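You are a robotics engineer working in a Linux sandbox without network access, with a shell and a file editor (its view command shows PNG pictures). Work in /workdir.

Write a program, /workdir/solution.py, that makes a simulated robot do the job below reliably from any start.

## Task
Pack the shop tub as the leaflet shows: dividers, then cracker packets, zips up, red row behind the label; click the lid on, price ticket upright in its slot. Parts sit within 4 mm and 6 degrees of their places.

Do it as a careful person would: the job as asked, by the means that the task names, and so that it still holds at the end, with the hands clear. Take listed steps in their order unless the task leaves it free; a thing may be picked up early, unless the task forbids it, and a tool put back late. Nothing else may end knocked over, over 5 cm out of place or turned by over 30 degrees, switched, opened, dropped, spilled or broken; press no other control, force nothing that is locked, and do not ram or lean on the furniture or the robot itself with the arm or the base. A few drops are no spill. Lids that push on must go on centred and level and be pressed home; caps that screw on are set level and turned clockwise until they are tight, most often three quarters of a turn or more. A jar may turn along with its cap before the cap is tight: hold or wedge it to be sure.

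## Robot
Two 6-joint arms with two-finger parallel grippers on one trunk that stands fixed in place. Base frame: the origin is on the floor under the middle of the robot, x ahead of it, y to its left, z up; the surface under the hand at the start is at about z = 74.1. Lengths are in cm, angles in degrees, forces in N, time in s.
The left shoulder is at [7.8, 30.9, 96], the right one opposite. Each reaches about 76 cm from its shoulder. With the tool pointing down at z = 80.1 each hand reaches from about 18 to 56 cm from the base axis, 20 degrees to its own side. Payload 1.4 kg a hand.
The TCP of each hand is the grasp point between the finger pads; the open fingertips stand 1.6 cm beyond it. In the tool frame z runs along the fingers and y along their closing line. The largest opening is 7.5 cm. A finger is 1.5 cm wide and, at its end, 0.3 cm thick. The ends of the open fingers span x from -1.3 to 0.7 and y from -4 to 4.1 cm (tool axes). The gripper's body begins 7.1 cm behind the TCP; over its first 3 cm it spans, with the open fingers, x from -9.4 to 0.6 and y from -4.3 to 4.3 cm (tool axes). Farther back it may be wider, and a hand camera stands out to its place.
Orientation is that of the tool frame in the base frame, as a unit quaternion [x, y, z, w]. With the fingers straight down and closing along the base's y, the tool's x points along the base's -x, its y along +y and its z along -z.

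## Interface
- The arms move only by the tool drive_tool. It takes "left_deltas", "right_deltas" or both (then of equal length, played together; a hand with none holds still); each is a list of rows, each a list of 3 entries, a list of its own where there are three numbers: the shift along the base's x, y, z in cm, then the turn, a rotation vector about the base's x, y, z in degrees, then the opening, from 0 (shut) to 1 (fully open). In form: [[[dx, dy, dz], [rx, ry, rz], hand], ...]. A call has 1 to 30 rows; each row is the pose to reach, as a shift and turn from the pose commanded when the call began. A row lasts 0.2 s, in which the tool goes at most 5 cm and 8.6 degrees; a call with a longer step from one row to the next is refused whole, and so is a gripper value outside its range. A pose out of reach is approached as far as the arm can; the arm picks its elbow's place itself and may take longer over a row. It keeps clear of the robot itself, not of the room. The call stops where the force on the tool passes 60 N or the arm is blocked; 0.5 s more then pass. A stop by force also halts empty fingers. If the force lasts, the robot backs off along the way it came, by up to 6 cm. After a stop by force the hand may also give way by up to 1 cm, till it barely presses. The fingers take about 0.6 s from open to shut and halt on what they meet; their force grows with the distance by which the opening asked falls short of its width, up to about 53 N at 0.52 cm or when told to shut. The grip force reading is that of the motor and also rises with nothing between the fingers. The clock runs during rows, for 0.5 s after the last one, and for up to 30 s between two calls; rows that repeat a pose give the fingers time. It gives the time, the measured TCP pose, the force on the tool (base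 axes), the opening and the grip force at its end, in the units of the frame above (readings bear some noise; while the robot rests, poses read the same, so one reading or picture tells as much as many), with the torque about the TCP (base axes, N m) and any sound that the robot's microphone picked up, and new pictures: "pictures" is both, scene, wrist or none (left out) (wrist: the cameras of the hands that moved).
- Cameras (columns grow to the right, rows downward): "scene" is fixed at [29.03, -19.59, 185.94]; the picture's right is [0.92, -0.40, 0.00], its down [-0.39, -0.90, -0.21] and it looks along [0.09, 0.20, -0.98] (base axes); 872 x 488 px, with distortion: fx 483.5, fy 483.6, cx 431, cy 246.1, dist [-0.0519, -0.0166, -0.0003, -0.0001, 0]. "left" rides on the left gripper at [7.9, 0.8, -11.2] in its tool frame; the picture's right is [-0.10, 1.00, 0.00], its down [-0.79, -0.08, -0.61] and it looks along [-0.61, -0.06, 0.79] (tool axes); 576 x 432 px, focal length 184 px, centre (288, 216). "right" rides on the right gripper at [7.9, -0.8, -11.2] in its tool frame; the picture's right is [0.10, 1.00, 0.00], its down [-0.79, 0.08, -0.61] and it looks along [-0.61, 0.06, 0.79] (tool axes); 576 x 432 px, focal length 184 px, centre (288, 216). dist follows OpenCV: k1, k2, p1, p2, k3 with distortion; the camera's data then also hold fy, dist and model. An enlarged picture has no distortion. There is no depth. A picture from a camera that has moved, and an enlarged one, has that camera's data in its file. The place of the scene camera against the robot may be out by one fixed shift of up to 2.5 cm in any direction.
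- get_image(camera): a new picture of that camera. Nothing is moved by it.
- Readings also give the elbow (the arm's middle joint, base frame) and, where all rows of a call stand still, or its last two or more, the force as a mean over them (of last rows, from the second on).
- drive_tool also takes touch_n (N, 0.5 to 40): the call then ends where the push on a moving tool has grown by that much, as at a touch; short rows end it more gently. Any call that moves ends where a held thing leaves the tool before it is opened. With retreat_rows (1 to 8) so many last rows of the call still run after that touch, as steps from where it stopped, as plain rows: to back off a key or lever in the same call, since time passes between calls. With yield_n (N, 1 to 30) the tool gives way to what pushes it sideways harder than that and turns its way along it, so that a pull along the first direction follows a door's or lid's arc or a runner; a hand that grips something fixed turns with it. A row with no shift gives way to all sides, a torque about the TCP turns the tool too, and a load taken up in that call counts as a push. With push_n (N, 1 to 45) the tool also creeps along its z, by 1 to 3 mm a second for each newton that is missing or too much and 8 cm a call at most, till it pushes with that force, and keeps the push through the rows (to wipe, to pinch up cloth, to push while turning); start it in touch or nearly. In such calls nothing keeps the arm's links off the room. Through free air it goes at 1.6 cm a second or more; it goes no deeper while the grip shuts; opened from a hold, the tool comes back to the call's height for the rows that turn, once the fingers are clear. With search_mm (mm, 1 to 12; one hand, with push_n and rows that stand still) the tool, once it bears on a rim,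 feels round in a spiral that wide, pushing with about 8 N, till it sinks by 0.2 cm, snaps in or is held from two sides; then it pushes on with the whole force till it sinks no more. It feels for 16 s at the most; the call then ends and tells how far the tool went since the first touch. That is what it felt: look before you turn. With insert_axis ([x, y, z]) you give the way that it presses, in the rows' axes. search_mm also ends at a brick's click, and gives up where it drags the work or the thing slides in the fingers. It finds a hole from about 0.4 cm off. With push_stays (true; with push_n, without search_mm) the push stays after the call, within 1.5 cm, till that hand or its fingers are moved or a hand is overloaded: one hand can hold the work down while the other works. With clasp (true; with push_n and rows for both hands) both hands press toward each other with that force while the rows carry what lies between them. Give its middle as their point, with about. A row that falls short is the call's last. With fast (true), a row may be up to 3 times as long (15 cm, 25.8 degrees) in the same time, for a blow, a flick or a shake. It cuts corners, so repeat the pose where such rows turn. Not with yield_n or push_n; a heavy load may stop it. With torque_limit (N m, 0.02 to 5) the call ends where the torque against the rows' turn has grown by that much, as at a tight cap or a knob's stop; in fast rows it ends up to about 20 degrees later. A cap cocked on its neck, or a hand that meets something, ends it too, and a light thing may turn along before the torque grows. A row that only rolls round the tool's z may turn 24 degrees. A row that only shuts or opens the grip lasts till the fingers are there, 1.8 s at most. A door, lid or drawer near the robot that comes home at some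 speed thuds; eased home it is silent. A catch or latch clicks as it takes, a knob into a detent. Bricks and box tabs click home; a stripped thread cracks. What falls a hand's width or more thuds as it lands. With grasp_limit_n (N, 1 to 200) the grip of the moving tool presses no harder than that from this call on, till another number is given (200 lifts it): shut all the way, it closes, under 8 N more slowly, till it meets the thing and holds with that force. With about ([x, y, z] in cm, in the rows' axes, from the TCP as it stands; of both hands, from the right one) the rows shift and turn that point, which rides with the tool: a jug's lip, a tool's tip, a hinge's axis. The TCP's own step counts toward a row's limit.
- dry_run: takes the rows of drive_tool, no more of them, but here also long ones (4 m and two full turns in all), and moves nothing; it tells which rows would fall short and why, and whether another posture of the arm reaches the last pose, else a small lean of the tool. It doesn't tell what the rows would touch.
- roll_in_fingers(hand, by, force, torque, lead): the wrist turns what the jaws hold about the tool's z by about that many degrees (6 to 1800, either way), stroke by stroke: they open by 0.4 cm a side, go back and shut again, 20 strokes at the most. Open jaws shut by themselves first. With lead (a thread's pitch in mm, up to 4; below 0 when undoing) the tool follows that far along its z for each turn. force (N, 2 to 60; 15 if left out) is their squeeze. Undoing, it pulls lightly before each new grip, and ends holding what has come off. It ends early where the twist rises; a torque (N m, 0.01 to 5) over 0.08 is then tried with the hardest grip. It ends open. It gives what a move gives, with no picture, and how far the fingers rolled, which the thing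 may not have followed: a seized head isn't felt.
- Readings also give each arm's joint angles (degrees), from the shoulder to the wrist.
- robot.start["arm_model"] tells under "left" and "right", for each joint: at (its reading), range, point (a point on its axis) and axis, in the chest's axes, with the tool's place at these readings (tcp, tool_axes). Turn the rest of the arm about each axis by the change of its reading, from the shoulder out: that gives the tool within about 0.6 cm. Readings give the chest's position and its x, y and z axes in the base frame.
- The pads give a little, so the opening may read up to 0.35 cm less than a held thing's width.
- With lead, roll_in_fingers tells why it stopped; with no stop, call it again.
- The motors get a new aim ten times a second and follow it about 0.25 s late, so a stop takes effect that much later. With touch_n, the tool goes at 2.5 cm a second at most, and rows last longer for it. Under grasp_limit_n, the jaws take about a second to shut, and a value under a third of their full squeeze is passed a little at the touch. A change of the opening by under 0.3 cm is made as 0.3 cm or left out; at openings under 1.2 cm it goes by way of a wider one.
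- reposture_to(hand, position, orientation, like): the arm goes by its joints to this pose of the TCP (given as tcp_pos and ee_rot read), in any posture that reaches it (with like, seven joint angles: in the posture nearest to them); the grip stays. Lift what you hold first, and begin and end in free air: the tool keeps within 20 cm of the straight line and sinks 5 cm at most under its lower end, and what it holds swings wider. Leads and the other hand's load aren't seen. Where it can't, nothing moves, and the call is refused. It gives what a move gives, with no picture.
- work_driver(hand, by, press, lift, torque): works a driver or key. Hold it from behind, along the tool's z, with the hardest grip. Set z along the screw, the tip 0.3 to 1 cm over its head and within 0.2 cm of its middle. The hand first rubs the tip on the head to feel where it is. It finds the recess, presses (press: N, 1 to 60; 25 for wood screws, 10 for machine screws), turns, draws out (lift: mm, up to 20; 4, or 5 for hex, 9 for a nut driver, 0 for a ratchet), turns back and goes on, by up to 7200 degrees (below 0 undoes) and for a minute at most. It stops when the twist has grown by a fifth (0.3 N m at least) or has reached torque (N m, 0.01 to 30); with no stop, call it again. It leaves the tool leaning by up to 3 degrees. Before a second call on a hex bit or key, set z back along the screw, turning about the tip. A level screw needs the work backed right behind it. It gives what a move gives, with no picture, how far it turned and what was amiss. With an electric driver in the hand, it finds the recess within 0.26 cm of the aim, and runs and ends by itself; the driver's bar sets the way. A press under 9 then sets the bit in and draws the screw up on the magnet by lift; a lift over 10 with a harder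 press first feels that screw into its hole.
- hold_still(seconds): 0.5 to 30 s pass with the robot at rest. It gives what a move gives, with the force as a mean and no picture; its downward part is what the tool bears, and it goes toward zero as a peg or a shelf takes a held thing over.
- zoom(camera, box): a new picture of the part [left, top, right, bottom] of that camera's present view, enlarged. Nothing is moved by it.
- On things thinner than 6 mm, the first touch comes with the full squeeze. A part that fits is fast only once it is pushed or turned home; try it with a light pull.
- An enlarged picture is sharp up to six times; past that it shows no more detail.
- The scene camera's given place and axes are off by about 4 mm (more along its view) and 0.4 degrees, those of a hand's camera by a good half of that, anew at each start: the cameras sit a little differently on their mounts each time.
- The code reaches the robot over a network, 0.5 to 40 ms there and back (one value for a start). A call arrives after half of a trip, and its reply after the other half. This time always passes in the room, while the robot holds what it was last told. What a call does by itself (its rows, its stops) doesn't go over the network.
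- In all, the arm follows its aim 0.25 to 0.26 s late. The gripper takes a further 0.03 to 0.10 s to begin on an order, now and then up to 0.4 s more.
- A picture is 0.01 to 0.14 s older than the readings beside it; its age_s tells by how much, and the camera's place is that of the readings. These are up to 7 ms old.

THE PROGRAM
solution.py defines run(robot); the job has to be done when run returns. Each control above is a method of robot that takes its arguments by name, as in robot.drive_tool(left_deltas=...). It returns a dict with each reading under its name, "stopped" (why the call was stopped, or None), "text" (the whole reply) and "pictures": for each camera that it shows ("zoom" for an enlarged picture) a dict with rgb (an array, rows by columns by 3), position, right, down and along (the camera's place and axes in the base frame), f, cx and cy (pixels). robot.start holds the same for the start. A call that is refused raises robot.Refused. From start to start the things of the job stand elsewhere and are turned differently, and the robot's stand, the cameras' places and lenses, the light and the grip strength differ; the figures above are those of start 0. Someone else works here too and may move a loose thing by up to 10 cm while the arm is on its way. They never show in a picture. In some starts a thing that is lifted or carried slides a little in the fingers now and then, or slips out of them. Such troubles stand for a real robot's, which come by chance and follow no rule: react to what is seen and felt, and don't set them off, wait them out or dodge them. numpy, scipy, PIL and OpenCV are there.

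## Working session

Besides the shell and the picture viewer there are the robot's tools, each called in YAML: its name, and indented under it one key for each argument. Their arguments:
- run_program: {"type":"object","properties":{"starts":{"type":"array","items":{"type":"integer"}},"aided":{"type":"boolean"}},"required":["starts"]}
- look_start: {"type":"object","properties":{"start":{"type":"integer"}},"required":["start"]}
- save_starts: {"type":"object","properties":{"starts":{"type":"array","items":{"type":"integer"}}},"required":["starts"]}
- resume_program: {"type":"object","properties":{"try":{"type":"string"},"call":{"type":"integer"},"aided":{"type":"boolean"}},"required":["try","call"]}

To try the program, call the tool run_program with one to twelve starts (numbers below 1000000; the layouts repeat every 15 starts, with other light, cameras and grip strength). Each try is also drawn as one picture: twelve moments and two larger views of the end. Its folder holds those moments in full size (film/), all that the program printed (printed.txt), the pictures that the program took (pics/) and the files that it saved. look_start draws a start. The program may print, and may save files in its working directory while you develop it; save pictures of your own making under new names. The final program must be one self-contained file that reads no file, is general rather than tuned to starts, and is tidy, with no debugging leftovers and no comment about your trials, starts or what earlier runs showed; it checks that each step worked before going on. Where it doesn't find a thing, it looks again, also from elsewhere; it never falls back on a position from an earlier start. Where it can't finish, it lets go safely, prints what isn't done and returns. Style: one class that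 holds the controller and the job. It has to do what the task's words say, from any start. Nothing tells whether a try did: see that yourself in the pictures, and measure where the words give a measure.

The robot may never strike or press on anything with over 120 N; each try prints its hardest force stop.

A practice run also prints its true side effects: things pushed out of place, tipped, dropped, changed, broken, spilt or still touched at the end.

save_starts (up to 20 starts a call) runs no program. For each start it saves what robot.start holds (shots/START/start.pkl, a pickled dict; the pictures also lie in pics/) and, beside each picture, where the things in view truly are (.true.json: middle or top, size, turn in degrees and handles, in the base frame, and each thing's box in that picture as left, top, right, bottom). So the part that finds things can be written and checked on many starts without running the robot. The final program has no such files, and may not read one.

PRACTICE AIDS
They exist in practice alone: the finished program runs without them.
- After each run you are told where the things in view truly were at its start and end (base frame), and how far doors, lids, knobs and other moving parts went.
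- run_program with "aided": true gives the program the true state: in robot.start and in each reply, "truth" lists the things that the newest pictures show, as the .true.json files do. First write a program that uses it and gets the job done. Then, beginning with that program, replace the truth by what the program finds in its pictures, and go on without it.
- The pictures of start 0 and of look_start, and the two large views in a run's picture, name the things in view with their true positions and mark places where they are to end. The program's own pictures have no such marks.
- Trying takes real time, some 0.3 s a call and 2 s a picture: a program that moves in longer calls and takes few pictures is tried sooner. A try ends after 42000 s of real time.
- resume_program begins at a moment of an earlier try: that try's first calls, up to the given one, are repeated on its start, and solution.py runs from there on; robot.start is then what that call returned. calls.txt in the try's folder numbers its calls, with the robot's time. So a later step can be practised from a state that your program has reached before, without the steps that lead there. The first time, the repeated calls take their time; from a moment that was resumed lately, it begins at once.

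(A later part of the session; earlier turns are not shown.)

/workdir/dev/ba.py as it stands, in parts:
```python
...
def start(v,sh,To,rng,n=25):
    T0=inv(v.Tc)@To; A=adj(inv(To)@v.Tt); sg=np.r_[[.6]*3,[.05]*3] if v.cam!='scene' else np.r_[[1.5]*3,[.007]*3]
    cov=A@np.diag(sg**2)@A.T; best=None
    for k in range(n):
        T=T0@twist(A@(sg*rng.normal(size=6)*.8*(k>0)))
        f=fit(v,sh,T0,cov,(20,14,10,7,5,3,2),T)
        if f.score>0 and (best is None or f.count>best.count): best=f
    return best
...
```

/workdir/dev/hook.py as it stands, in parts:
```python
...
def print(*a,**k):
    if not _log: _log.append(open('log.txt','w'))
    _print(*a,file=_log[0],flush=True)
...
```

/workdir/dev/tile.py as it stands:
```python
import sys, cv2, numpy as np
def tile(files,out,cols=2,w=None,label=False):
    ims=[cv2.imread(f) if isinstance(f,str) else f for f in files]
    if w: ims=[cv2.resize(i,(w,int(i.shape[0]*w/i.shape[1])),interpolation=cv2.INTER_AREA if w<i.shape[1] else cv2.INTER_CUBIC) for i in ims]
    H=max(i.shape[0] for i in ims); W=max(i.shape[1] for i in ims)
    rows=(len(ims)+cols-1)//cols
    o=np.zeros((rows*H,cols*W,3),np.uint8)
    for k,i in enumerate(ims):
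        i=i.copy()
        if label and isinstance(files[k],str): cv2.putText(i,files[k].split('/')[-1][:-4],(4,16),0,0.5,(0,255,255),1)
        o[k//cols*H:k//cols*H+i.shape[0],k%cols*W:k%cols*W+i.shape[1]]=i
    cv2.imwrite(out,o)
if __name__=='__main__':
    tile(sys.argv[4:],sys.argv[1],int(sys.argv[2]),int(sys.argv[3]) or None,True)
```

resume_program:
  try: "068_start150"
  call: 208
  aided: true

```text
start 150: the program ran to its end; ended at 573 s after 98 calls; force stops 0; side effects: shop bag red broken; picture: runs/083_start150/film.png
truly, at the start (base frame, cm): shop tub middle [52.2, 3.5, 78.8], turned -78.0 degrees; red cracker packet middle [49.8, -26.6, 78.8], turned -62.0 degrees; red cracker packet middle [55.0, -16.4, 78.8], turned -62.0 degrees; red cracker packet middle [48.8, -34.6, 78.8], turned -62.0 degrees; orange cracker packet middle [42.7, -22.9, 78.8], turned -62.0 degrees; orange cracker packet middle [61.1, -28.1, 78.8], turned -62.0 degrees; orange cracker packet middle [53.9, -24.4, 78.8], turned -62.0 degrees; green cracker packet middle [50.9, -18.6, 78.8], turned -62.0 degrees; green cracker packet middle [45.7, -28.7, 78.8], turned -62.0 degrees; green cracker packet middle [57.0, -30.3, 78.8], turned -62.0 degrees; white cracker packet middle [58.0, -22.3, 78.8], turned -62.0 degrees; white cracker packet middle [46.8, -20.8, 78.8], turned -62.0 degrees; white cracker packet middle [52.9, -32.4, 78.8], turned -62.0 degrees; short divider middle [42.7, 33.9, 77.2], turned -127.0 degrees; short divider middle [44.6, 32.5, 77.2], turned -127.0 degrees; long divider middle [46.5, 31.0, 77.2], turned -127.0 degrees
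truly, at the end (base frame, cm): shop tub middle [38.8, -0.8, 78.8], turned -89.0 degrees; red cracker packet middle [34.7, -0.9, 78.6], turned 91.0 degrees; red cracker packet middle [55.0, -16.4, 78.8], turned -62.0 degrees; red cracker packet middle [34.6, -6.9, 78.6], turned 91.0 degrees; orange cracker packet middle [42.7, -22.9, 78.8], turned -62.0 degrees; orange cracker packet middle [61.1, -28.1, 78.8], turned -62.0 degrees; orange cracker packet middle [53.9, -24.4, 78.8], turned -62.0 degrees; green cracker packet middle [50.9, -18.6, 78.8], turned -62.0 degrees; green cracker packet middle [45.7, -28.7, 78.8], turned -62.0 degrees; green cracker packet middle [57.0, -30.3, 78.8], turned -62.0 degrees; white cracker packet middle [58.0, -22.3, 78.8], turned -62.0 degrees; white cracker packet middle [46.8, -20.8, 78.8], turned -62.0 degrees; white cracker packet middle [52.9, -32.4, 78.8], turned -62.0 degrees; short divider middle [38.9, -3.8, 77.0], turned -179.0 degrees; short divider middle [38.8, 2.2, 77.0], turned -179.0 degrees; long divider middle [41.7, -0.8, 77.0], turned 90.0 degrees
resume (np.float64(0.0), '068_start150', 'slip208')

AUDIT pac12 33.20 y27 t0; div3 0.13 y1 t1;
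real 285 s
```

resume_program:
  try: "068_start160"
  call: 253
  aided: true

```text
start 160: the program ran to its end; ended at 1588 s after 465 calls; force stops 0; side effects: none; picture: runs/084_start160/film.png
truly, at the start (base frame, cm): shop tub middle [55.3, -2.6, 79.5], turned -88.0 degrees; red cracker packet middle [49.8, -26.5, 79.5], turned -92.0 degrees; red cracker packet middle [59.4, -20.2, 79.5], turned -92.0 degrees; red cracker packet middle [44.9, -33.0, 79.5], turned -92.0 degrees; orange cracker packet middle [45.4, -19.7, 79.5], turned -92.0 degrees; orange cracker packet middle [58.9, -33.5, 79.5], turned -92.0 degrees; orange cracker packet middle [54.5, -26.7, 79.5], turned -92.0 degrees; green cracker packet middle [54.7, -20.1, 79.5], turned -92.0 degrees; green cracker packet middle [45.2, -26.4, 79.5], turned -92.0 degrees; green cracker packet middle [54.3, -33.3, 79.5], turned -92.0 degrees; white cracker packet middle [59.2, -26.8, 79.5], turned -92.0 degrees; white cracker packet middle [50.1, -19.9, 79.5], turned -92.0 degrees; white cracker packet middle [49.6, -33.1, 79.5], turned -92.0 degrees; short divider middle [45.1, 32.4, 77.9], turned -76.0 degrees; short divider middle [47.5, 33.0, 77.9], turned -76.0 degrees; long divider middle [49.8, 33.5, 77.9], turned -76.0 degrees
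truly, at the end (base frame, cm): shop tub middle [39.1, -0.8, 79.5], turned -90.0 degrees; red cracker packet middle [34.8, -0.8, 79.3], turned -90.0 degrees; red cracker packet middle [47.4, 0.3, 78.9], turned -132.0 degrees; red cracker packet middle [34.9, -6.8, 79.3], turned -90.0 degrees; orange cracker packet middle [45.3, -23.3, 79.5], turned -92.0 degrees; orange cracker packet middle [58.9, -37.0, 79.5], turned -92.0 degrees; orange cracker packet middle [54.4, -30.3, 79.5], turned -92.0 degrees; green cracker packet middle [54.6, -23.6, 79.5], turned -92.0 degrees; green cracker packet middle [45.1, -29.9, 79.5], turned -92.0 degrees; green cracker packet middle [54.2, -36.9, 79.5], turned -92.0 degrees; white cracker packet middle [59.1, -30.4, 79.5], turned -92.0 degrees; white cracker packet middle [50.0, -23.5, 79.5], turned -92.0 degrees; white cracker packet middle [49.5, -36.7, 79.5], turned -92.0 degrees; short divider middle [39.0, -3.8, 77.8], turned 0.0 degrees; short divider middle [39.1, 2.2, 77.8], turned 0.0 degrees; long divider middle [41.9, -0.7, 77.8], turned -91.0 degrees
resume (np.float64(0.0), '068_start160', 'slip253')
9:1170s FAIL
AUDIT pac12 38.03 y42 t0; div3 0.16 y1 t1;
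real 1361 s
```

```bash
cd /workdir && cat > dev/gr.sh <<'EOF'
#!/bin/sh
for r in "$@"; do echo "== $r"; grep -E "^(t[0-9]|#|SL|SET)" /workdir/runs/$r/log.txt | sed -E 's/ err \[[^]]*\]//; s/stopped in row.*/STOP/; s/ +/ /g; s/array//g; s/[(){}'"'"']//g' | grep -A1 -E "grasp_limit|safest|push_n|SLIP|made out.*XX|truth" | grep -v "^--" | cut -c1-130; done
EOF
sh dev/gr.sh 082_start143 083_start150 084_start160
```

```text
== 082_start143
# truth yaw -6.0 tilt 90 
# safest risk 0.0 right, cost 1.00 op 2.8, [2.4, 0. , 2.3], z, [ 0., 0., -1.] 5s
t590.0 r [ 39.47 -15.41 89.98] w 2.98 F [-1. -0.7 0.1] 
t600.1 r [ 39.57 -15.3 78.99] w 2.02 F [-0.3 -0.6 2. ] grasp_limit_n: 2 
t602.3 r [ 39.47 -15.23 89.84] w 2.02 F [ 0.2 -0.5 0.1] 
t630.7 l [ 42.69 3.37 100.57] w 0.07 F [ 0.2 0.4 -0.1] grasp_limit_n: 2 
t631.8 r [43.82 -3.03 96.87] w 3.4 F [0.4 1.4 0.4] 
t632.7 l [ 42.69 3.37 100.57] w 0.07 F [-0.5 0. 0.1] grasp_limit_n: 12 
t634.6 r [ 42.11 -8.47 100.85] w 3.4 F [-0.1 0.3 -1. ] 
t659.4 r [ 36.41 -10.89 83.94] w 0.26 F [0. 0.1 1.1] grasp_limit_n: 30 
t661.2 r [33.64 -9.41 83.93] w 0.26 F [ 2.2 -1.1 6.2] 
== 083_start150
# truth yaw -38.0 tilt 64 
# safest risk 0.0 right, cost 1.17 op 2.8, [2.4, 0. , 4.2], z, [-0.52, 0.64, -0.57] 7s
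t493.5 r [37.03 -3.92 92.43] w 2.72 F [-0.6 -0.1 -0.2] 
t504.5 r [35.09 -1.34 83.08] w 1.79 F [0.1 0.2 0.5] grasp_limit_n: 2 
t506.9 r [34.97 -1.47 94. ] w 1.79 F [2.6 0.1 0.2] 
t535.3 l [44.11 4.33 99.9 ] w 0.06 F [ 0.2 -0.7 -0.7] grasp_limit_n: 2 
t536.4 r [42.08 -0.8 98.1 ] w 3.23 F [-0.6 0.6 -1.2] 
t537.4 l [44.11 4.33 99.9 ] w 0.06 F [ 0.1 -0.8 -0.5] grasp_limit_n: 12 
t539.3 r [ 36.59 -4.27 100.34] w 3.23 F [0. 0.7 0.8] 
== 084_start160
# truth yaw -107.0 tilt 90 
# safest risk 6.6 right, cost 1.85 op 6.4, [-0.3, 0.9, 5.3], z, [ 0.2 , -0.27, -0.94] 9s
t539.2 r [ 41.4 -35.84 86.05] w 1.76 F [-1.1 1. -0.8] 
t544.7 r [ 41.31 -35.93 77.14] w 0.42 F [-0.2 0.4 0.8] grasp_limit_n: 30 
t546.8 r [ 41.28 -39.75 77.26] w 0.42 F [-1.9 -0.7 -2.2] 
# truth yaw -107.0 tilt 90 
# safest risk 1.7 right, cost 1.45 op 6.4, [-0. , 0.9, 2.5], z, [ 0.25, -0.08, -0.96] 7s
# make_room False
# safest risk 0.0 right, cost 1.02 op 0.0, [0.5, 3.2, 4.8], z, [ 0.09, 0. , -1. ] 1s
t680.8 r [ 52.17 -13.59 89.16] w 0.0 F [3.2 0.1 0.2] 
t691.6 r [ 52.4 -13.51 77.68] w 0.0 F [ 1.7 -0.3 1.3] push_n: 3 
t694.2 r [ 47.89 -15.43 76.67] w 0.0 F [0.8 1.6 0.5] push_n: 3 
t695.1 r [ 47.83 -15.46 77.59] w 0.0 F [-0.7 -1.1 0.1] 
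# truth yaw -101.0 tilt 90 
# safest risk 1.8 right, cost 1.45 op 6.4, [-0. , 0.9, 5.3], z, [ 0.26, -0.05, -0.96] 7s
# make_room False
t837.0 r [ 51.86 -13.12 75.93] w 5.03 F [-0.3 -0.4 2. ] grasp_limit_n: 2 
t839.1 r [ 51.95 -13.19 86.7 ] w 4.69 F [-0.1 -0.5 -0.6] 
t863.8 l [39.19 1.8 98. ] w 0.0 F [-1. -0.1 0.5] grasp_limit_n: 2 
t865.0 r [42.89 -0.42 97.7 ] w 6.1 F [-0.6 -0.4 0.6] thud
t865.9 l [39.19 1.8 98.01] w 0.0 F [1. 0.6 0.4] grasp_limit_n: 12 thud
t867.9 r [ 39.51 -5.44 101.16] w 6.1 F [0.3 0.6 0.9] thud
SLIP at step 9 red packet t 886.5 [ 56.96 -14.01 74.94 -100.45]
t895.3 l [ 27.9 25.17 105.88] w 1.2 F [-0.1 -0.2 0.9] thud
# truth yaw -132.0 tilt 0 [34.8, -0.8, 79.3, -90.0, 0, 34.9, -6.8, 79.3, -90.0, 0, 47.4, 0.3, 78.9, -132.0, 0]
# safest risk 6.0 right, cost 1.85 op 6.4, [-0.3, -0.9, 4. ], z, [ 0.65, -0.29, -0.71] 2s
# make_room False
t1022.8 r [ 67.19 -22.03 79.97] w 0.0 F [-0.5 0.1 0. ] grasp_limit_n: 2 thud
t1024.1 r [ 67.32 -21.99 80.18] w 6.31 F [-0.2 -0.3 0.7] thud
# truth yaw -132.0 tilt 0 [34.8, -0.8, 79.3, -90.0, 0, 34.9, -6.8, 79.3, -90.0, 0, 47.4, 0.3, 78.9, -132.0, 0]
# safest risk 0.0 right, cost 1.60 op 6.4, [-0.3, -0.9, 3.6], z, [ 0.77, 0. , -0.64] 2s
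t1129.2 r [ 69.02 -19.39 94.79] w 6.3 F [-1. 0.2 0.1] thud
t1142.3 r [ 72.02 -19.87 84.88] w 0.0 F [-0.4 -0.6 0.2] grasp_limit_n: 2 thud
t1143.7 r [ 72.01 -19.85 84.85] w 6.3 F [-0.4 -0.5 0.4] thud
# truth yaw -132.0 tilt 0 [34.8, -0.8, 79.3, -90.0, 0, 34.9, -6.8, 79.3, -90.0, 0, 47.4, 0.3, 78.9, -132.0, 0]
# safest risk inf None 0s
# make_room False
# safest risk inf None 6s
t1261.1 r [ 60.08 -21.56 97.97] w 7.5 F [-2.6 -0.5 -0.5] thud
# truth yaw -132.0 tilt 0 [34.8, -0.8, 79.3, -90.0, 0, 34.9, -6.8, 79.3, -90.0, 0, 47.4, 0.3, 78.9, -132.0, 0]
# safest risk inf None 1s
# make_room False
# safest risk inf None 6s
t1366.3 r [ 60.61 -24.43 97.72] w 7.5 F [ 0.2 -0.3 0.2] thud
# truth yaw -132.0 tilt 0 [34.8, -0.8, 79.3, -90.0, 0, 34.9, -6.8, 79.3, -90.0, 0, 47.4, 0.3, 78.9, -132.0, 0]
# safest risk 0.0 right, cost 1.60 op 6.4, [ 0.3, -0.9, 3.6], z, [ 0.81, 0.11, -0.57] 3s
t1473.3 r [ 69.65 -17.1 93.83] w 6.3 F [ 0. -0.2 -0.5] thud
t1486.8 r [ 73.02 -16.89 84.29] w 0.0 F [-1.3 -1.1 0.1] grasp_limit_n: 2 thud
t1488.1 r [ 73.11 -16.84 84.49] w 6.26 F [-1. 0. 0.3] thud
# truth yaw -132.0 tilt 0 [34.8, -0.8, 79.3, -90.0, 0, 34.9, -6.8, 79.3, -90.0, 0, 47.4, 0.3, 78.9, -132.0, 0]
# safest risk inf None 0s
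SETBACK step 9 TimeoutError
```

```bash
cd /workdir && grep -E "made out" runs/084_start160/log.txt | cut -c1-140; awk '/^t837/,/^t867/' runs/084_start160/log.txt | grep "^  v" | cut -c1-120; cd runs/084_start160; ls o*.jpg | sed -n '1p;$p'
```

```text
# made out red packet v 123 [ 53.  -13.3  75.2] yaw -107 tilt 90 M 1.76 flip 1.76 next 0.00 33s
# made out red packet v 131 [ 53.1 -13.2  75. ] yaw -107 tilt 90 M 1.70 flip 1.70 next 0.00 29s
# made out red packet v 141 [ 53.  -13.3  75.1] yaw 73 tilt 90 M 1.70 flip 1.70 next 0.00 32s
# made out red packet v 149 [ 53.  -13.3  75. ] yaw -107 tilt 90 M 1.78 flip 1.78 next 0.00 30s
# made out red packet v 159 [ 52.8 -13.2  75. ] yaw -100 tilt 90 M 1.58 flip 1.58 next 0.00 32s
# made out red packet v 167 [ 52.8 -13.2  74.9] yaw -100 tilt 90 M 1.70 flip 1.70 next 0.00 27s
# made out red packet v 193 [ 66.9 -22.5  79.5] yaw -84 tilt 34 M 0.90 flip 0.90 next 0.00 31s
# made out red packet v 199 [ 68.3 -22.7  79. ] yaw -94 tilt 32 M 1.11 flip 1.11 next 0.00 21s
# made out red packet v 208 [ 72.8 -15.4  83.9] yaw 2 tilt 91 M 1.04 flip 1.04 next 0.00 24s
# made out red packet v 214 [ 72.6 -20.2  84.3] yaw -174 tilt 88 M 1.12 flip 1.12 next 0.00 21s
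# made out red packet v 223 [ 73.6 -15.6  84.1] yaw 3 tilt 84 M 1.06 flip 1.06 next 0.00 22s
# made out red packet v 229 [ 73.4 -21.   84.5] yaw -176 tilt 90 M 1.07 flip 1.07 next 0.00 21s
# made out red packet v 235 [ 73.5 -21.3  84.2] yaw -166 tilt 87 M 1.08 flip 1.08 next 0.00 22s
# made out red packet v 241 [ 76.3 -23.7  86.9] yaw -45 tilt 29 M 1.05 flip 1.05 next 0.00 19s
# made out red packet v 247 [ 75.1 -22.7  86.6] yaw -83 tilt 34 M 0.95 flip 0.95 next 0.00 23s
# made out red packet v 253 [ 73.4 -15.8  84.1] yaw 2 tilt 88 M 1.33 flip 1.33 next 0.00 23s
# made out red packet v 262 [ 74.3 -16.1  84.3] yaw 14 tilt 85 M 1.20 flip 1.20 next 0.00 26s
# made out red packet v 268 [ 74.5 -21.3  84.2] yaw -100 tilt 85 M 0.97 flip 0.97 next 0.00 20s
  v171 r track red packet FAIL sc 0.17 n 11 sur 0.2 d [ 0.04 -0.06 -0.05 -0.41 -0.12  1.25] f 737
  v172 l track red packet FAIL sc 0.18 n 10 sur 0.0 d [ 0.03  0.03  0.   -0.06 -0.05 -0.03] f 884
  v173 r track red packet FAIL sc 0.13 n 8 sur 0.1 d [ 0.02 -0.02  0.02  0.69 -0.1   0.35] f 737
  v174 l track red packet FAIL sc 0.21 n 11 sur 0.2 d [-0.16 -0.05  0.03 -0.2   0.38 -0.7 ] f 780
  v175 r track red packet FAIL sc 0.16 n 10 sur 0.2 d [ 0.04 -0.05 -0.05 -0.33 -0.13  1.25] f 737
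  v176 l track red packet FAIL sc 0.16 n 6 sur 0.0 d [-0.   -0.05 -0.   -0.09 -0.07  0.5 ] f 698
o116.jpg
o268.jpg
```

```bash
cd /workdir/runs/084_start160 && python3 ../../dev/tile.py /tmp/t.png 3 520 o170.jpg o171.jpg o172.jpg o188.jpg o196.jpg o250.jpg
```

```text
(no output)
```

View /tmp/t.png

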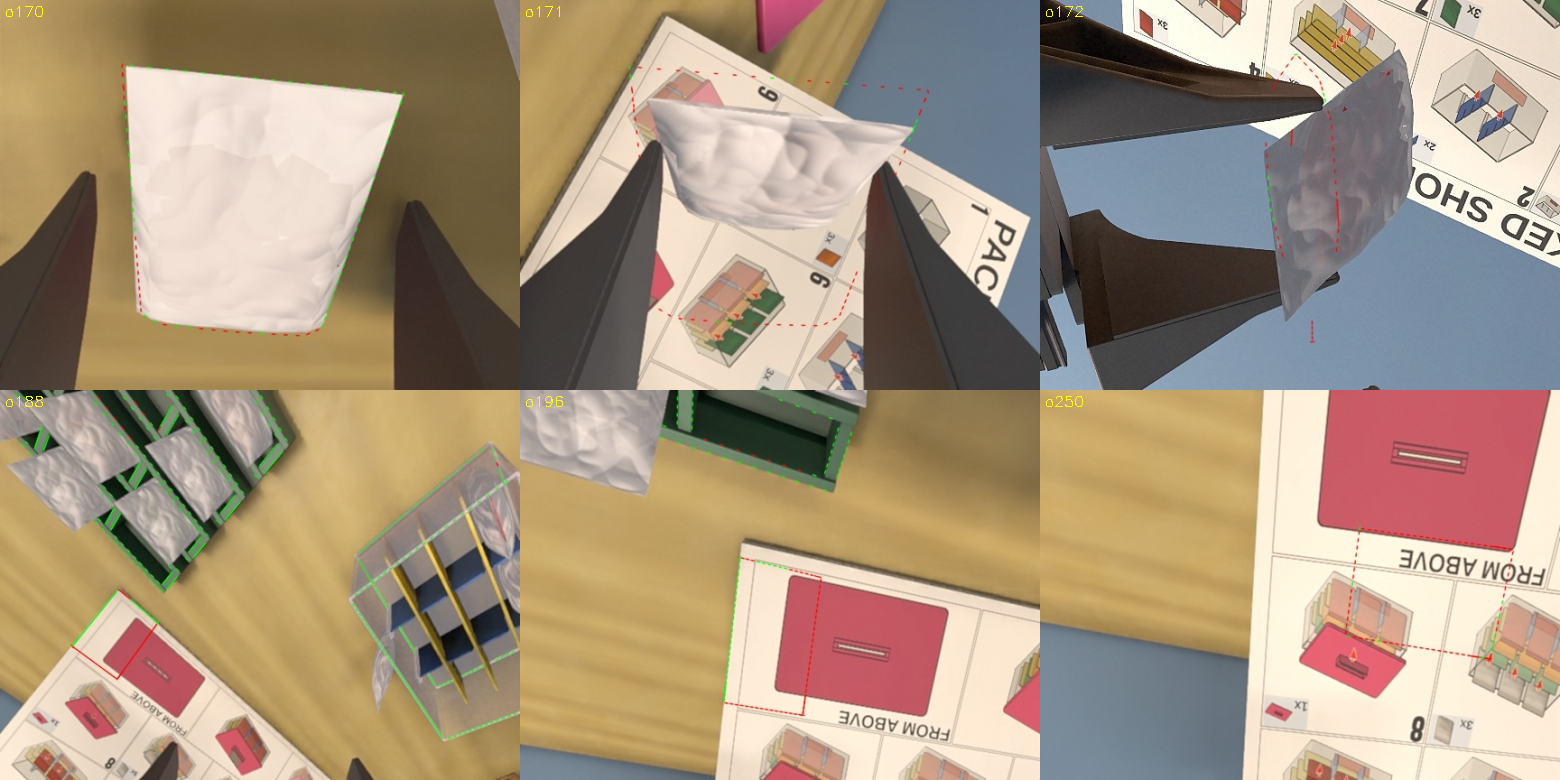

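```bash
cd /workdir && awk '$2>625 && $2<635' runs/082_start143/calls.txt | tr '\n' ';'; awk '$2>530 && $2<540' runs/083_start150/calls.txt | tr '\n' ';';  awk '/^t600/,/^t634/' runs/082_start143/log.txt | grep "^  v" | cut -c1-120; cat > solution.py <<'EOF'
def run(robot):
    def show(r): print([v for k,v in r.items() if 'grip_w' in k or 'finger_f' in k], r.get('stopped'))
    show(robot.start)
    for o in (1.3,.9,.55,.2):
        show(robot.drive_tool(left_deltas=[[[0,0,0],[0,0,0],o/7.5]]*2,grasp_limit_n=2,pictures='none'))
EOF
```

```text
358 625.2 s drive_tool;359 625.2 s zoom;360 625.9 s zoom;361 628.0 s drive_tool;362 630.7 s drive_tool;363 631.8 s drive_tool;364 632.7 s drive_tool;365 634.6 s drive_tool;276 530.3 s zoom;277 532.7 s drive_tool;278 535.3 s drive_tool;279 536.4 s drive_tool;280 537.4 s drive_tool;281 539.3 s drive_tool;  v155 r JOLT orange packet ok sc 0.73 n 44 sur 0.1 d [-0.09 -0.02 -0.13  0.08  0.09  0.73] f 530
  v156 l JOLT orange packet ok sc 0.74 n 46 sur 0.7 d [-0.19 -0.16 -0.26 -0.39 -2.61 -0.28] f 780
  v157 r JOLT orange packet ok sc 0.75 n 46 sur 0.3 d [-0.03 -0.    0.22  0.11  2.86  0.28] f 530
  v158 l track orange packet ok sc 0.80 n 41 sur 0.1 d [-0.1  -0.03 -0.01 -0.12  0.22 -0.21] f 698
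  v159 r JOLT orange packet ok sc 0.83 n 50 sur 0.1 d [-0.06  0.02 -0.07 -0.06  0.64 -0.67] f 530
  v160 l track orange packet ok sc 0.81 n 42 sur 0.1 d [ 0.02 -0.04 -0.    0.06 -0.44  0.19] f 632
```

resume_program:
  try: "082_start143"
  call: 361

```text
start 143: the program ran to its end; ended at 634 s after 4 calls; force stops 0; side effects: shop bag orange is still touched; picture: runs/085_start143/film.png
truly, at the start (base frame, cm): shop tub middle [53.6, -8.3, 78.6], turned -115.0 degrees; red cracker packet middle [47.3, -33.0, 78.6], turned -92.0 degrees; red cracker packet middle [57.4, -26.5, 78.6], turned -92.0 degrees; red cracker packet middle [42.2, -39.7, 78.6], turned -92.0 degrees; orange cracker packet middle [42.8, -25.9, 78.6], turned -92.0 degrees; orange cracker packet middle [56.8, -40.3, 78.6], turned -92.0 degrees; orange cracker packet middle [52.2, -33.2, 78.6], turned -92.0 degrees; green cracker packet middle [52.5, -26.3, 78.6], turned -92.0 degrees; green cracker packet middle [42.5, -32.8, 78.6], turned -92.0 degrees; green cracker packet middle [51.9, -40.1, 78.6], turned -92.0 degrees; white cracker packet middle [57.1, -33.4, 78.6], turned -92.0 degrees; white cracker packet middle [47.6, -26.1, 78.6], turned -92.0 degrees; white cracker packet middle [47.0, -39.9, 78.6], turned -92.0 degrees; short divider middle [55.2, 31.1, 77.0], turned -123.0 degrees; short divider middle [57.3, 29.7, 77.0], turned -123.0 degrees; long divider middle [59.4, 28.3, 77.0], turned -123.0 degrees
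truly, at the end (base frame, cm): shop tub middle [37.1, -0.6, 78.6], turned -90.0 degrees; red cracker packet middle [32.7, 5.5, 78.4], turned -90.0 degrees; red cracker packet middle [57.4, -26.5, 78.6], turned -92.0 degrees; red cracker packet middle [32.7, -0.7, 78.4], turned -90.0 degrees; orange cracker packet middle [32.6, -6.9, 78.4], turned -90.0 degrees; orange cracker packet middle [56.8, -40.3, 78.6], turned -92.0 degrees; orange cracker packet middle [43.9, 0.8, 96.8], turned 73.0 degrees; green cracker packet middle [52.5, -26.3, 78.6], turned -92.0 degrees; green cracker packet middle [42.5, -32.8, 78.6], turned -92.0 degrees; green cracker packet middle [51.9, -40.1, 78.6], turned -92.0 degrees; white cracker packet middle [57.1, -33.4, 78.6], turned -92.0 degrees; white cracker packet middle [47.6, -26.1, 78.6], turned -92.0 degrees; white cracker packet middle [47.0, -39.9, 78.6], turned -92.0 degrees; short divider middle [37.2, -3.7, 76.8], turned 180.0 degrees; short divider middle [37.2, 2.6, 76.8], turned 180.0 degrees; long divider middle [40.1, -0.6, 76.8], turned 90.0 degrees
[2.4, 0.1, 2.02, 2.2] None
[1.1, 0.1, 2.02, 2.6] None
[0.94, 0.1, 2.02, 2.1] None
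[0.54, 0.0, 2.02, 2.3] None
[0.26, 0.0, 1.9, 4.3] None
```

```bash
cd /workdir && cat > solution.py <<'EOF'
def run(robot):
    def show(r): print([v for k,v in r.items() if 'grip_w' in k or 'finger_f' in k], r.get('stopped'), r.get('heard'))
    def grip(h,o,**k): show(robot.drive_tool(**{h+'_deltas':[[[0,0,0],[0,0,0],o/7.5]]*2},pictures='none',**k))
    grip('left',.7,grasp_limit_n=200)
    grip('left',.03)
    show(robot.hold_still(seconds=1))
    grip('right',3.4)
    grip('left',0,grasp_limit_n=12)
EOF
```

```text
(no output)
```

resume_program:
  try: "082_start143"
  call: 361

```text
start 143: the program ran to its end; ended at 634 s after 5 calls; force stops 0; side effects: shop bag orange broken; shop bag orange is still touched; picture: runs/086_start143/film.png
truly, at the start (base frame, cm): shop tub middle [53.6, -8.3, 78.6], turned -115.0 degrees; red cracker packet middle [47.3, -33.0, 78.6], turned -92.0 degrees; red cracker packet middle [57.4, -26.5, 78.6], turned -92.0 degrees; red cracker packet middle [42.2, -39.7, 78.6], turned -92.0 degrees; orange cracker packet middle [42.8, -25.9, 78.6], turned -92.0 degrees; orange cracker packet middle [56.8, -40.3, 78.6], turned -92.0 degrees; orange cracker packet middle [52.2, -33.2, 78.6], turned -92.0 degrees; green cracker packet middle [52.5, -26.3, 78.6], turned -92.0 degrees; green cracker packet middle [42.5, -32.8, 78.6], turned -92.0 degrees; green cracker packet middle [51.9, -40.1, 78.6], turned -92.0 degrees; white cracker packet middle [57.1, -33.4, 78.6], turned -92.0 degrees; white cracker packet middle [47.6, -26.1, 78.6], turned -92.0 degrees; white cracker packet middle [47.0, -39.9, 78.6], turned -92.0 degrees; short divider middle [55.2, 31.1, 77.0], turned -123.0 degrees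; short divider middle [57.3, 29.7, 77.0], turned -123.0 degrees; long divider middle [59.4, 28.3, 77.0], turned -123.0 degrees
truly, at the end (base frame, cm): shop tub middle [37.1, -0.6, 78.6], turned -90.0 degrees; red cracker packet middle [32.7, 5.5, 78.4], turned -90.0 degrees; red cracker packet middle [57.4, -26.5, 78.6], turned -92.0 degrees; red cracker packet middle [32.7, -0.7, 78.4], turned -90.0 degrees; orange cracker packet middle [32.6, -6.9, 78.4], turned -90.0 degrees; orange cracker packet middle [56.8, -40.3, 78.6], turned -92.0 degrees; orange cracker packet middle [44.0, 0.8, 96.9], turned 73.0 degrees; green cracker packet middle [52.5, -26.3, 78.6], turned -92.0 degrees; green cracker packet middle [42.5, -32.8, 78.6], turned -92.0 degrees; green cracker packet middle [51.9, -40.1, 78.6], turned -92.0 degrees; white cracker packet middle [57.1, -33.4, 78.6], turned -92.0 degrees; white cracker packet middle [47.6, -26.1, 78.6], turned -92.0 degrees; white cracker packet middle [47.0, -39.9, 78.6], turned -92.0 degrees; short divider middle [37.2, -3.7, 76.8], turned 180.0 degrees; short divider middle [37.2, 2.6, 76.8], turned 180.0 degrees; long divider middle [40.1, -0.6, 76.8], turned 90.0 degrees
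[0.8, 0.1, 2.02, 2.6] None None
[0.03, 55.4, 1.58, 3.9] None None
[0.03, 55.0, 1.58, 3.5] None None
[0.03, 55.1, 3.38, 0.0] None None
[0.05, 55.0, 3.38, 0.1] None None
```

```bash
cd /workdir && cat > solution.py <<'EOF'
import numpy as np
from scipy.spatial.transform import Rotation
def run(robot):
    def show(r): print([v for k,v in r.items() if 'grip_w' in k or 'finger_f' in k], r.get('stopped'), r.get('heard'))
    def grip(h,o,**k): show(robot.drive_tool(**{h+'_deltas':[[[0,0,0],[0,0,0],o/7.5]]*2},pictures='none',**k))
    z=Rotation.from_quat(robot.start['left_ee_rot']).as_matrix()[:,2]
    show(robot.drive_tool(left_deltas=[[(z*d).tolist(),[0,0,0],2.4/7.5] for d in (.4,.8,1.2,1.2)],pictures='none'))
    grip('left',0,grasp_limit_n=2.5)
    show(robot.hold_still(seconds=1))
    grip('right',3.4)
    grip('left',0,grasp_limit_n=6)
    show(robot.hold_still(seconds=1))
EOF
```

```text
(no output)
```

resume_program:
  try: "082_start143"
  call: 361

```text
start 143: the program ran to its end; ended at 637 s after 6 calls; force stops 0; side effects: shop bag orange broken; shop bag orange is still touched; picture: runs/087_start143/film.png
truly, at the start (base frame, cm): shop tub middle [53.6, -8.3, 78.6], turned -115.0 degrees; red cracker packet middle [47.3, -33.0, 78.6], turned -92.0 degrees; red cracker packet middle [57.4, -26.5, 78.6], turned -92.0 degrees; red cracker packet middle [42.2, -39.7, 78.6], turned -92.0 degrees; orange cracker packet middle [42.8, -25.9, 78.6], turned -92.0 degrees; orange cracker packet middle [56.8, -40.3, 78.6], turned -92.0 degrees; orange cracker packet middle [52.2, -33.2, 78.6], turned -92.0 degrees; green cracker packet middle [52.5, -26.3, 78.6], turned -92.0 degrees; green cracker packet middle [42.5, -32.8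, 78.6], turned -92.0 degrees; green cracker packet middle [51.9, -40.1, 78.6], turned -92.0 degrees; white cracker packet middle [57.1, -33.4, 78.6], turned -92.0 degrees; white cracker packet middle [47.6, -26.1, 78.6], turned -92.0 degrees; white cracker packet middle [47.0, -39.9, 78.6], turned -92.0 degrees; short divider middle [55.2, 31.1, 77.0], turned -123.0 degrees; short divider middle [57.3, 29.7, 77.0], turned -123.0 degrees; long divider middle [59.4, 28.3, 77.0], turned -123.0 degrees
truly, at the end (base frame, cm): shop tub middle [37.1, -0.6, 78.6], turned -90.0 degrees; red cracker packet middle [32.7, 5.5, 78.4], turned -90.0 degrees; red cracker packet middle [57.4, -26.5, 78.6], turned -92.0 degrees; red cracker packet middle [32.7, -0.7, 78.4], turned -90.0 degrees; orange cracker packet middle [32.6, -6.9, 78.4], turned -90.0 degrees; orange cracker packet middle [56.8, -40.3, 78.6], turned -92.0 degrees; orange cracker packet middle [43.9, 0.8, 96.8], turned 73.0 degrees; green cracker packet middle [52.5, -26.3, 78.6], turned -92.0 degrees; green cracker packet middle [42.5, -32.8, 78.6], turned -92.0 degrees; green cracker packet middle [51.9, -40.1, 78.6], turned -92.0 degrees; white cracker packet middle [57.1, -33.4, 78.6], turned -92.0 degrees; white cracker packet middle [47.6, -26.1, 78.6], turned -92.0 degrees; white cracker packet middle [47.0, -39.9, 78.6], turned -92.0 degrees; short divider middle [37.2, -3.7, 76.8], turned 180.0 degrees; short divider middle [37.2, 2.6, 76.8], turned 180.0 degrees; long divider middle [40.1, -0.6, 76.8], turned 90.0 degrees
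[2.4, 0.0, 2.02, 2.4] None None
[0.49, 36.4, 1.22, 0.2] None None
[0.44, 5.6, 0.85, 28.4] None None
[0.48, 6.8, 3.35, 0.1] None None
[0.48, 6.4, 3.35, 0.0] None None
[0.48, 6.2, 3.35, 0.0] None None
```

```bash
cd /workdir && cat > solution.py <<'EOF'
def run(robot):
    def show(r): print([v for k,v in r.items() if 'grip_w' in k or 'finger_f' in k], r.get('stopped'), r.get('heard'), r['time_s'])
    def grip(h,o,**k): show(robot.drive_tool(**{h+'_deltas':[[[0,0,0],[0,0,0],o/7.5]]*2},pictures='none',**k))
    grip('left',.25,grasp_limit_n=12)
    show(robot.drive_tool(left_deltas=[[[0,0,0],[0,0,0],0]]*2,right_deltas=[[[0,0,0],[0,0,0],2.35/7.5]]*2,pictures='none'))
    grip('right',3.4)
    show(robot.hold_still(seconds=1))
EOF
```

```text
(no output)
```

resume_program:
  try: "082_start143"
  call: 361

```text
start 143: the program ran to its end; ended at 634 s after 4 calls; force stops 0; side effects: shop bag orange is still touched; picture: runs/088_start143/film.png
truly, at the start (base frame, cm): shop tub middle [53.6, -8.3, 78.6], turned -115.0 degrees; red cracker packet middle [47.3, -33.0, 78.6], turned -92.0 degrees; red cracker packet middle [57.4, -26.5, 78.6], turned -92.0 degrees; red cracker packet middle [42.2, -39.7, 78.6], turned -92.0 degrees; orange cracker packet middle [42.8, -25.9, 78.6], turned -92.0 degrees; orange cracker packet middle [56.8, -40.3, 78.6], turned -92.0 degrees; orange cracker packet middle [52.2, -33.2, 78.6], turned -92.0 degrees; green cracker packet middle [52.5, -26.3, 78.6], turned -92.0 degrees; green cracker packet middle [42.5, -32.8, 78.6], turned -92.0 degrees; green cracker packet middle [51.9, -40.1, 78.6], turned -92.0 degrees; white cracker packet middle [57.1, -33.4, 78.6], turned -92.0 degrees; white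 cracker packet middle [47.6, -26.1, 78.6], turned -92.0 degrees; white cracker packet middle [47.0, -39.9, 78.6], turned -92.0 degrees; short divider middle [55.2, 31.1, 77.0], turned -123.0 degrees; short divider middle [57.3, 29.7, 77.0], turned -123.0 degrees; long divider middle [59.4, 28.3, 77.0], turned -123.0 degrees
truly, at the end (base frame, cm): shop tub middle [37.1, -0.6, 78.6], turned -90.0 degrees; red cracker packet middle [32.7, 5.5, 78.4], turned -90.0 degrees; red cracker packet middle [57.4, -26.5, 78.6], turned -92.0 degrees; red cracker packet middle [32.7, -0.7, 78.4], turned -90.0 degrees; orange cracker packet middle [32.6, -6.9, 78.4], turned -90.0 degrees; orange cracker packet middle [56.8, -40.3, 78.6], turned -92.0 degrees; orange cracker packet middle [44.0, 0.8, 96.6], turned 73.0 degrees; green cracker packet middle [52.5, -26.3, 78.6], turned -92.0 degrees; green cracker packet middle [42.5, -32.8, 78.6], turned -92.0 degrees; green cracker packet middle [51.9, -40.1, 78.6], turned -92.0 degrees; white cracker packet middle [57.1, -33.4, 78.6], turned -92.0 degrees; white cracker packet middle [47.6, -26.1, 78.6], turned -92.0 degrees; white cracker packet middle [47.0, -39.9, 78.6], turned -92.0 degrees; short divider middle [37.2, -3.7, 76.8], turned 180.0 degrees; short divider middle [37.2, 2.6, 76.8], turned 180.0 degrees; long divider middle [40.1, -0.6, 76.8], turned 90.0 degrees
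[0.26, 0.1, 1.82, 4.6] None None 630.4
[0.07, 54.9, 2.31, 0.0] None None 631.5
[0.07, 55.3, 3.42, 0.0] None None 632.4
[0.07, 54.5, 3.42, 0.0] None None 633.9
```

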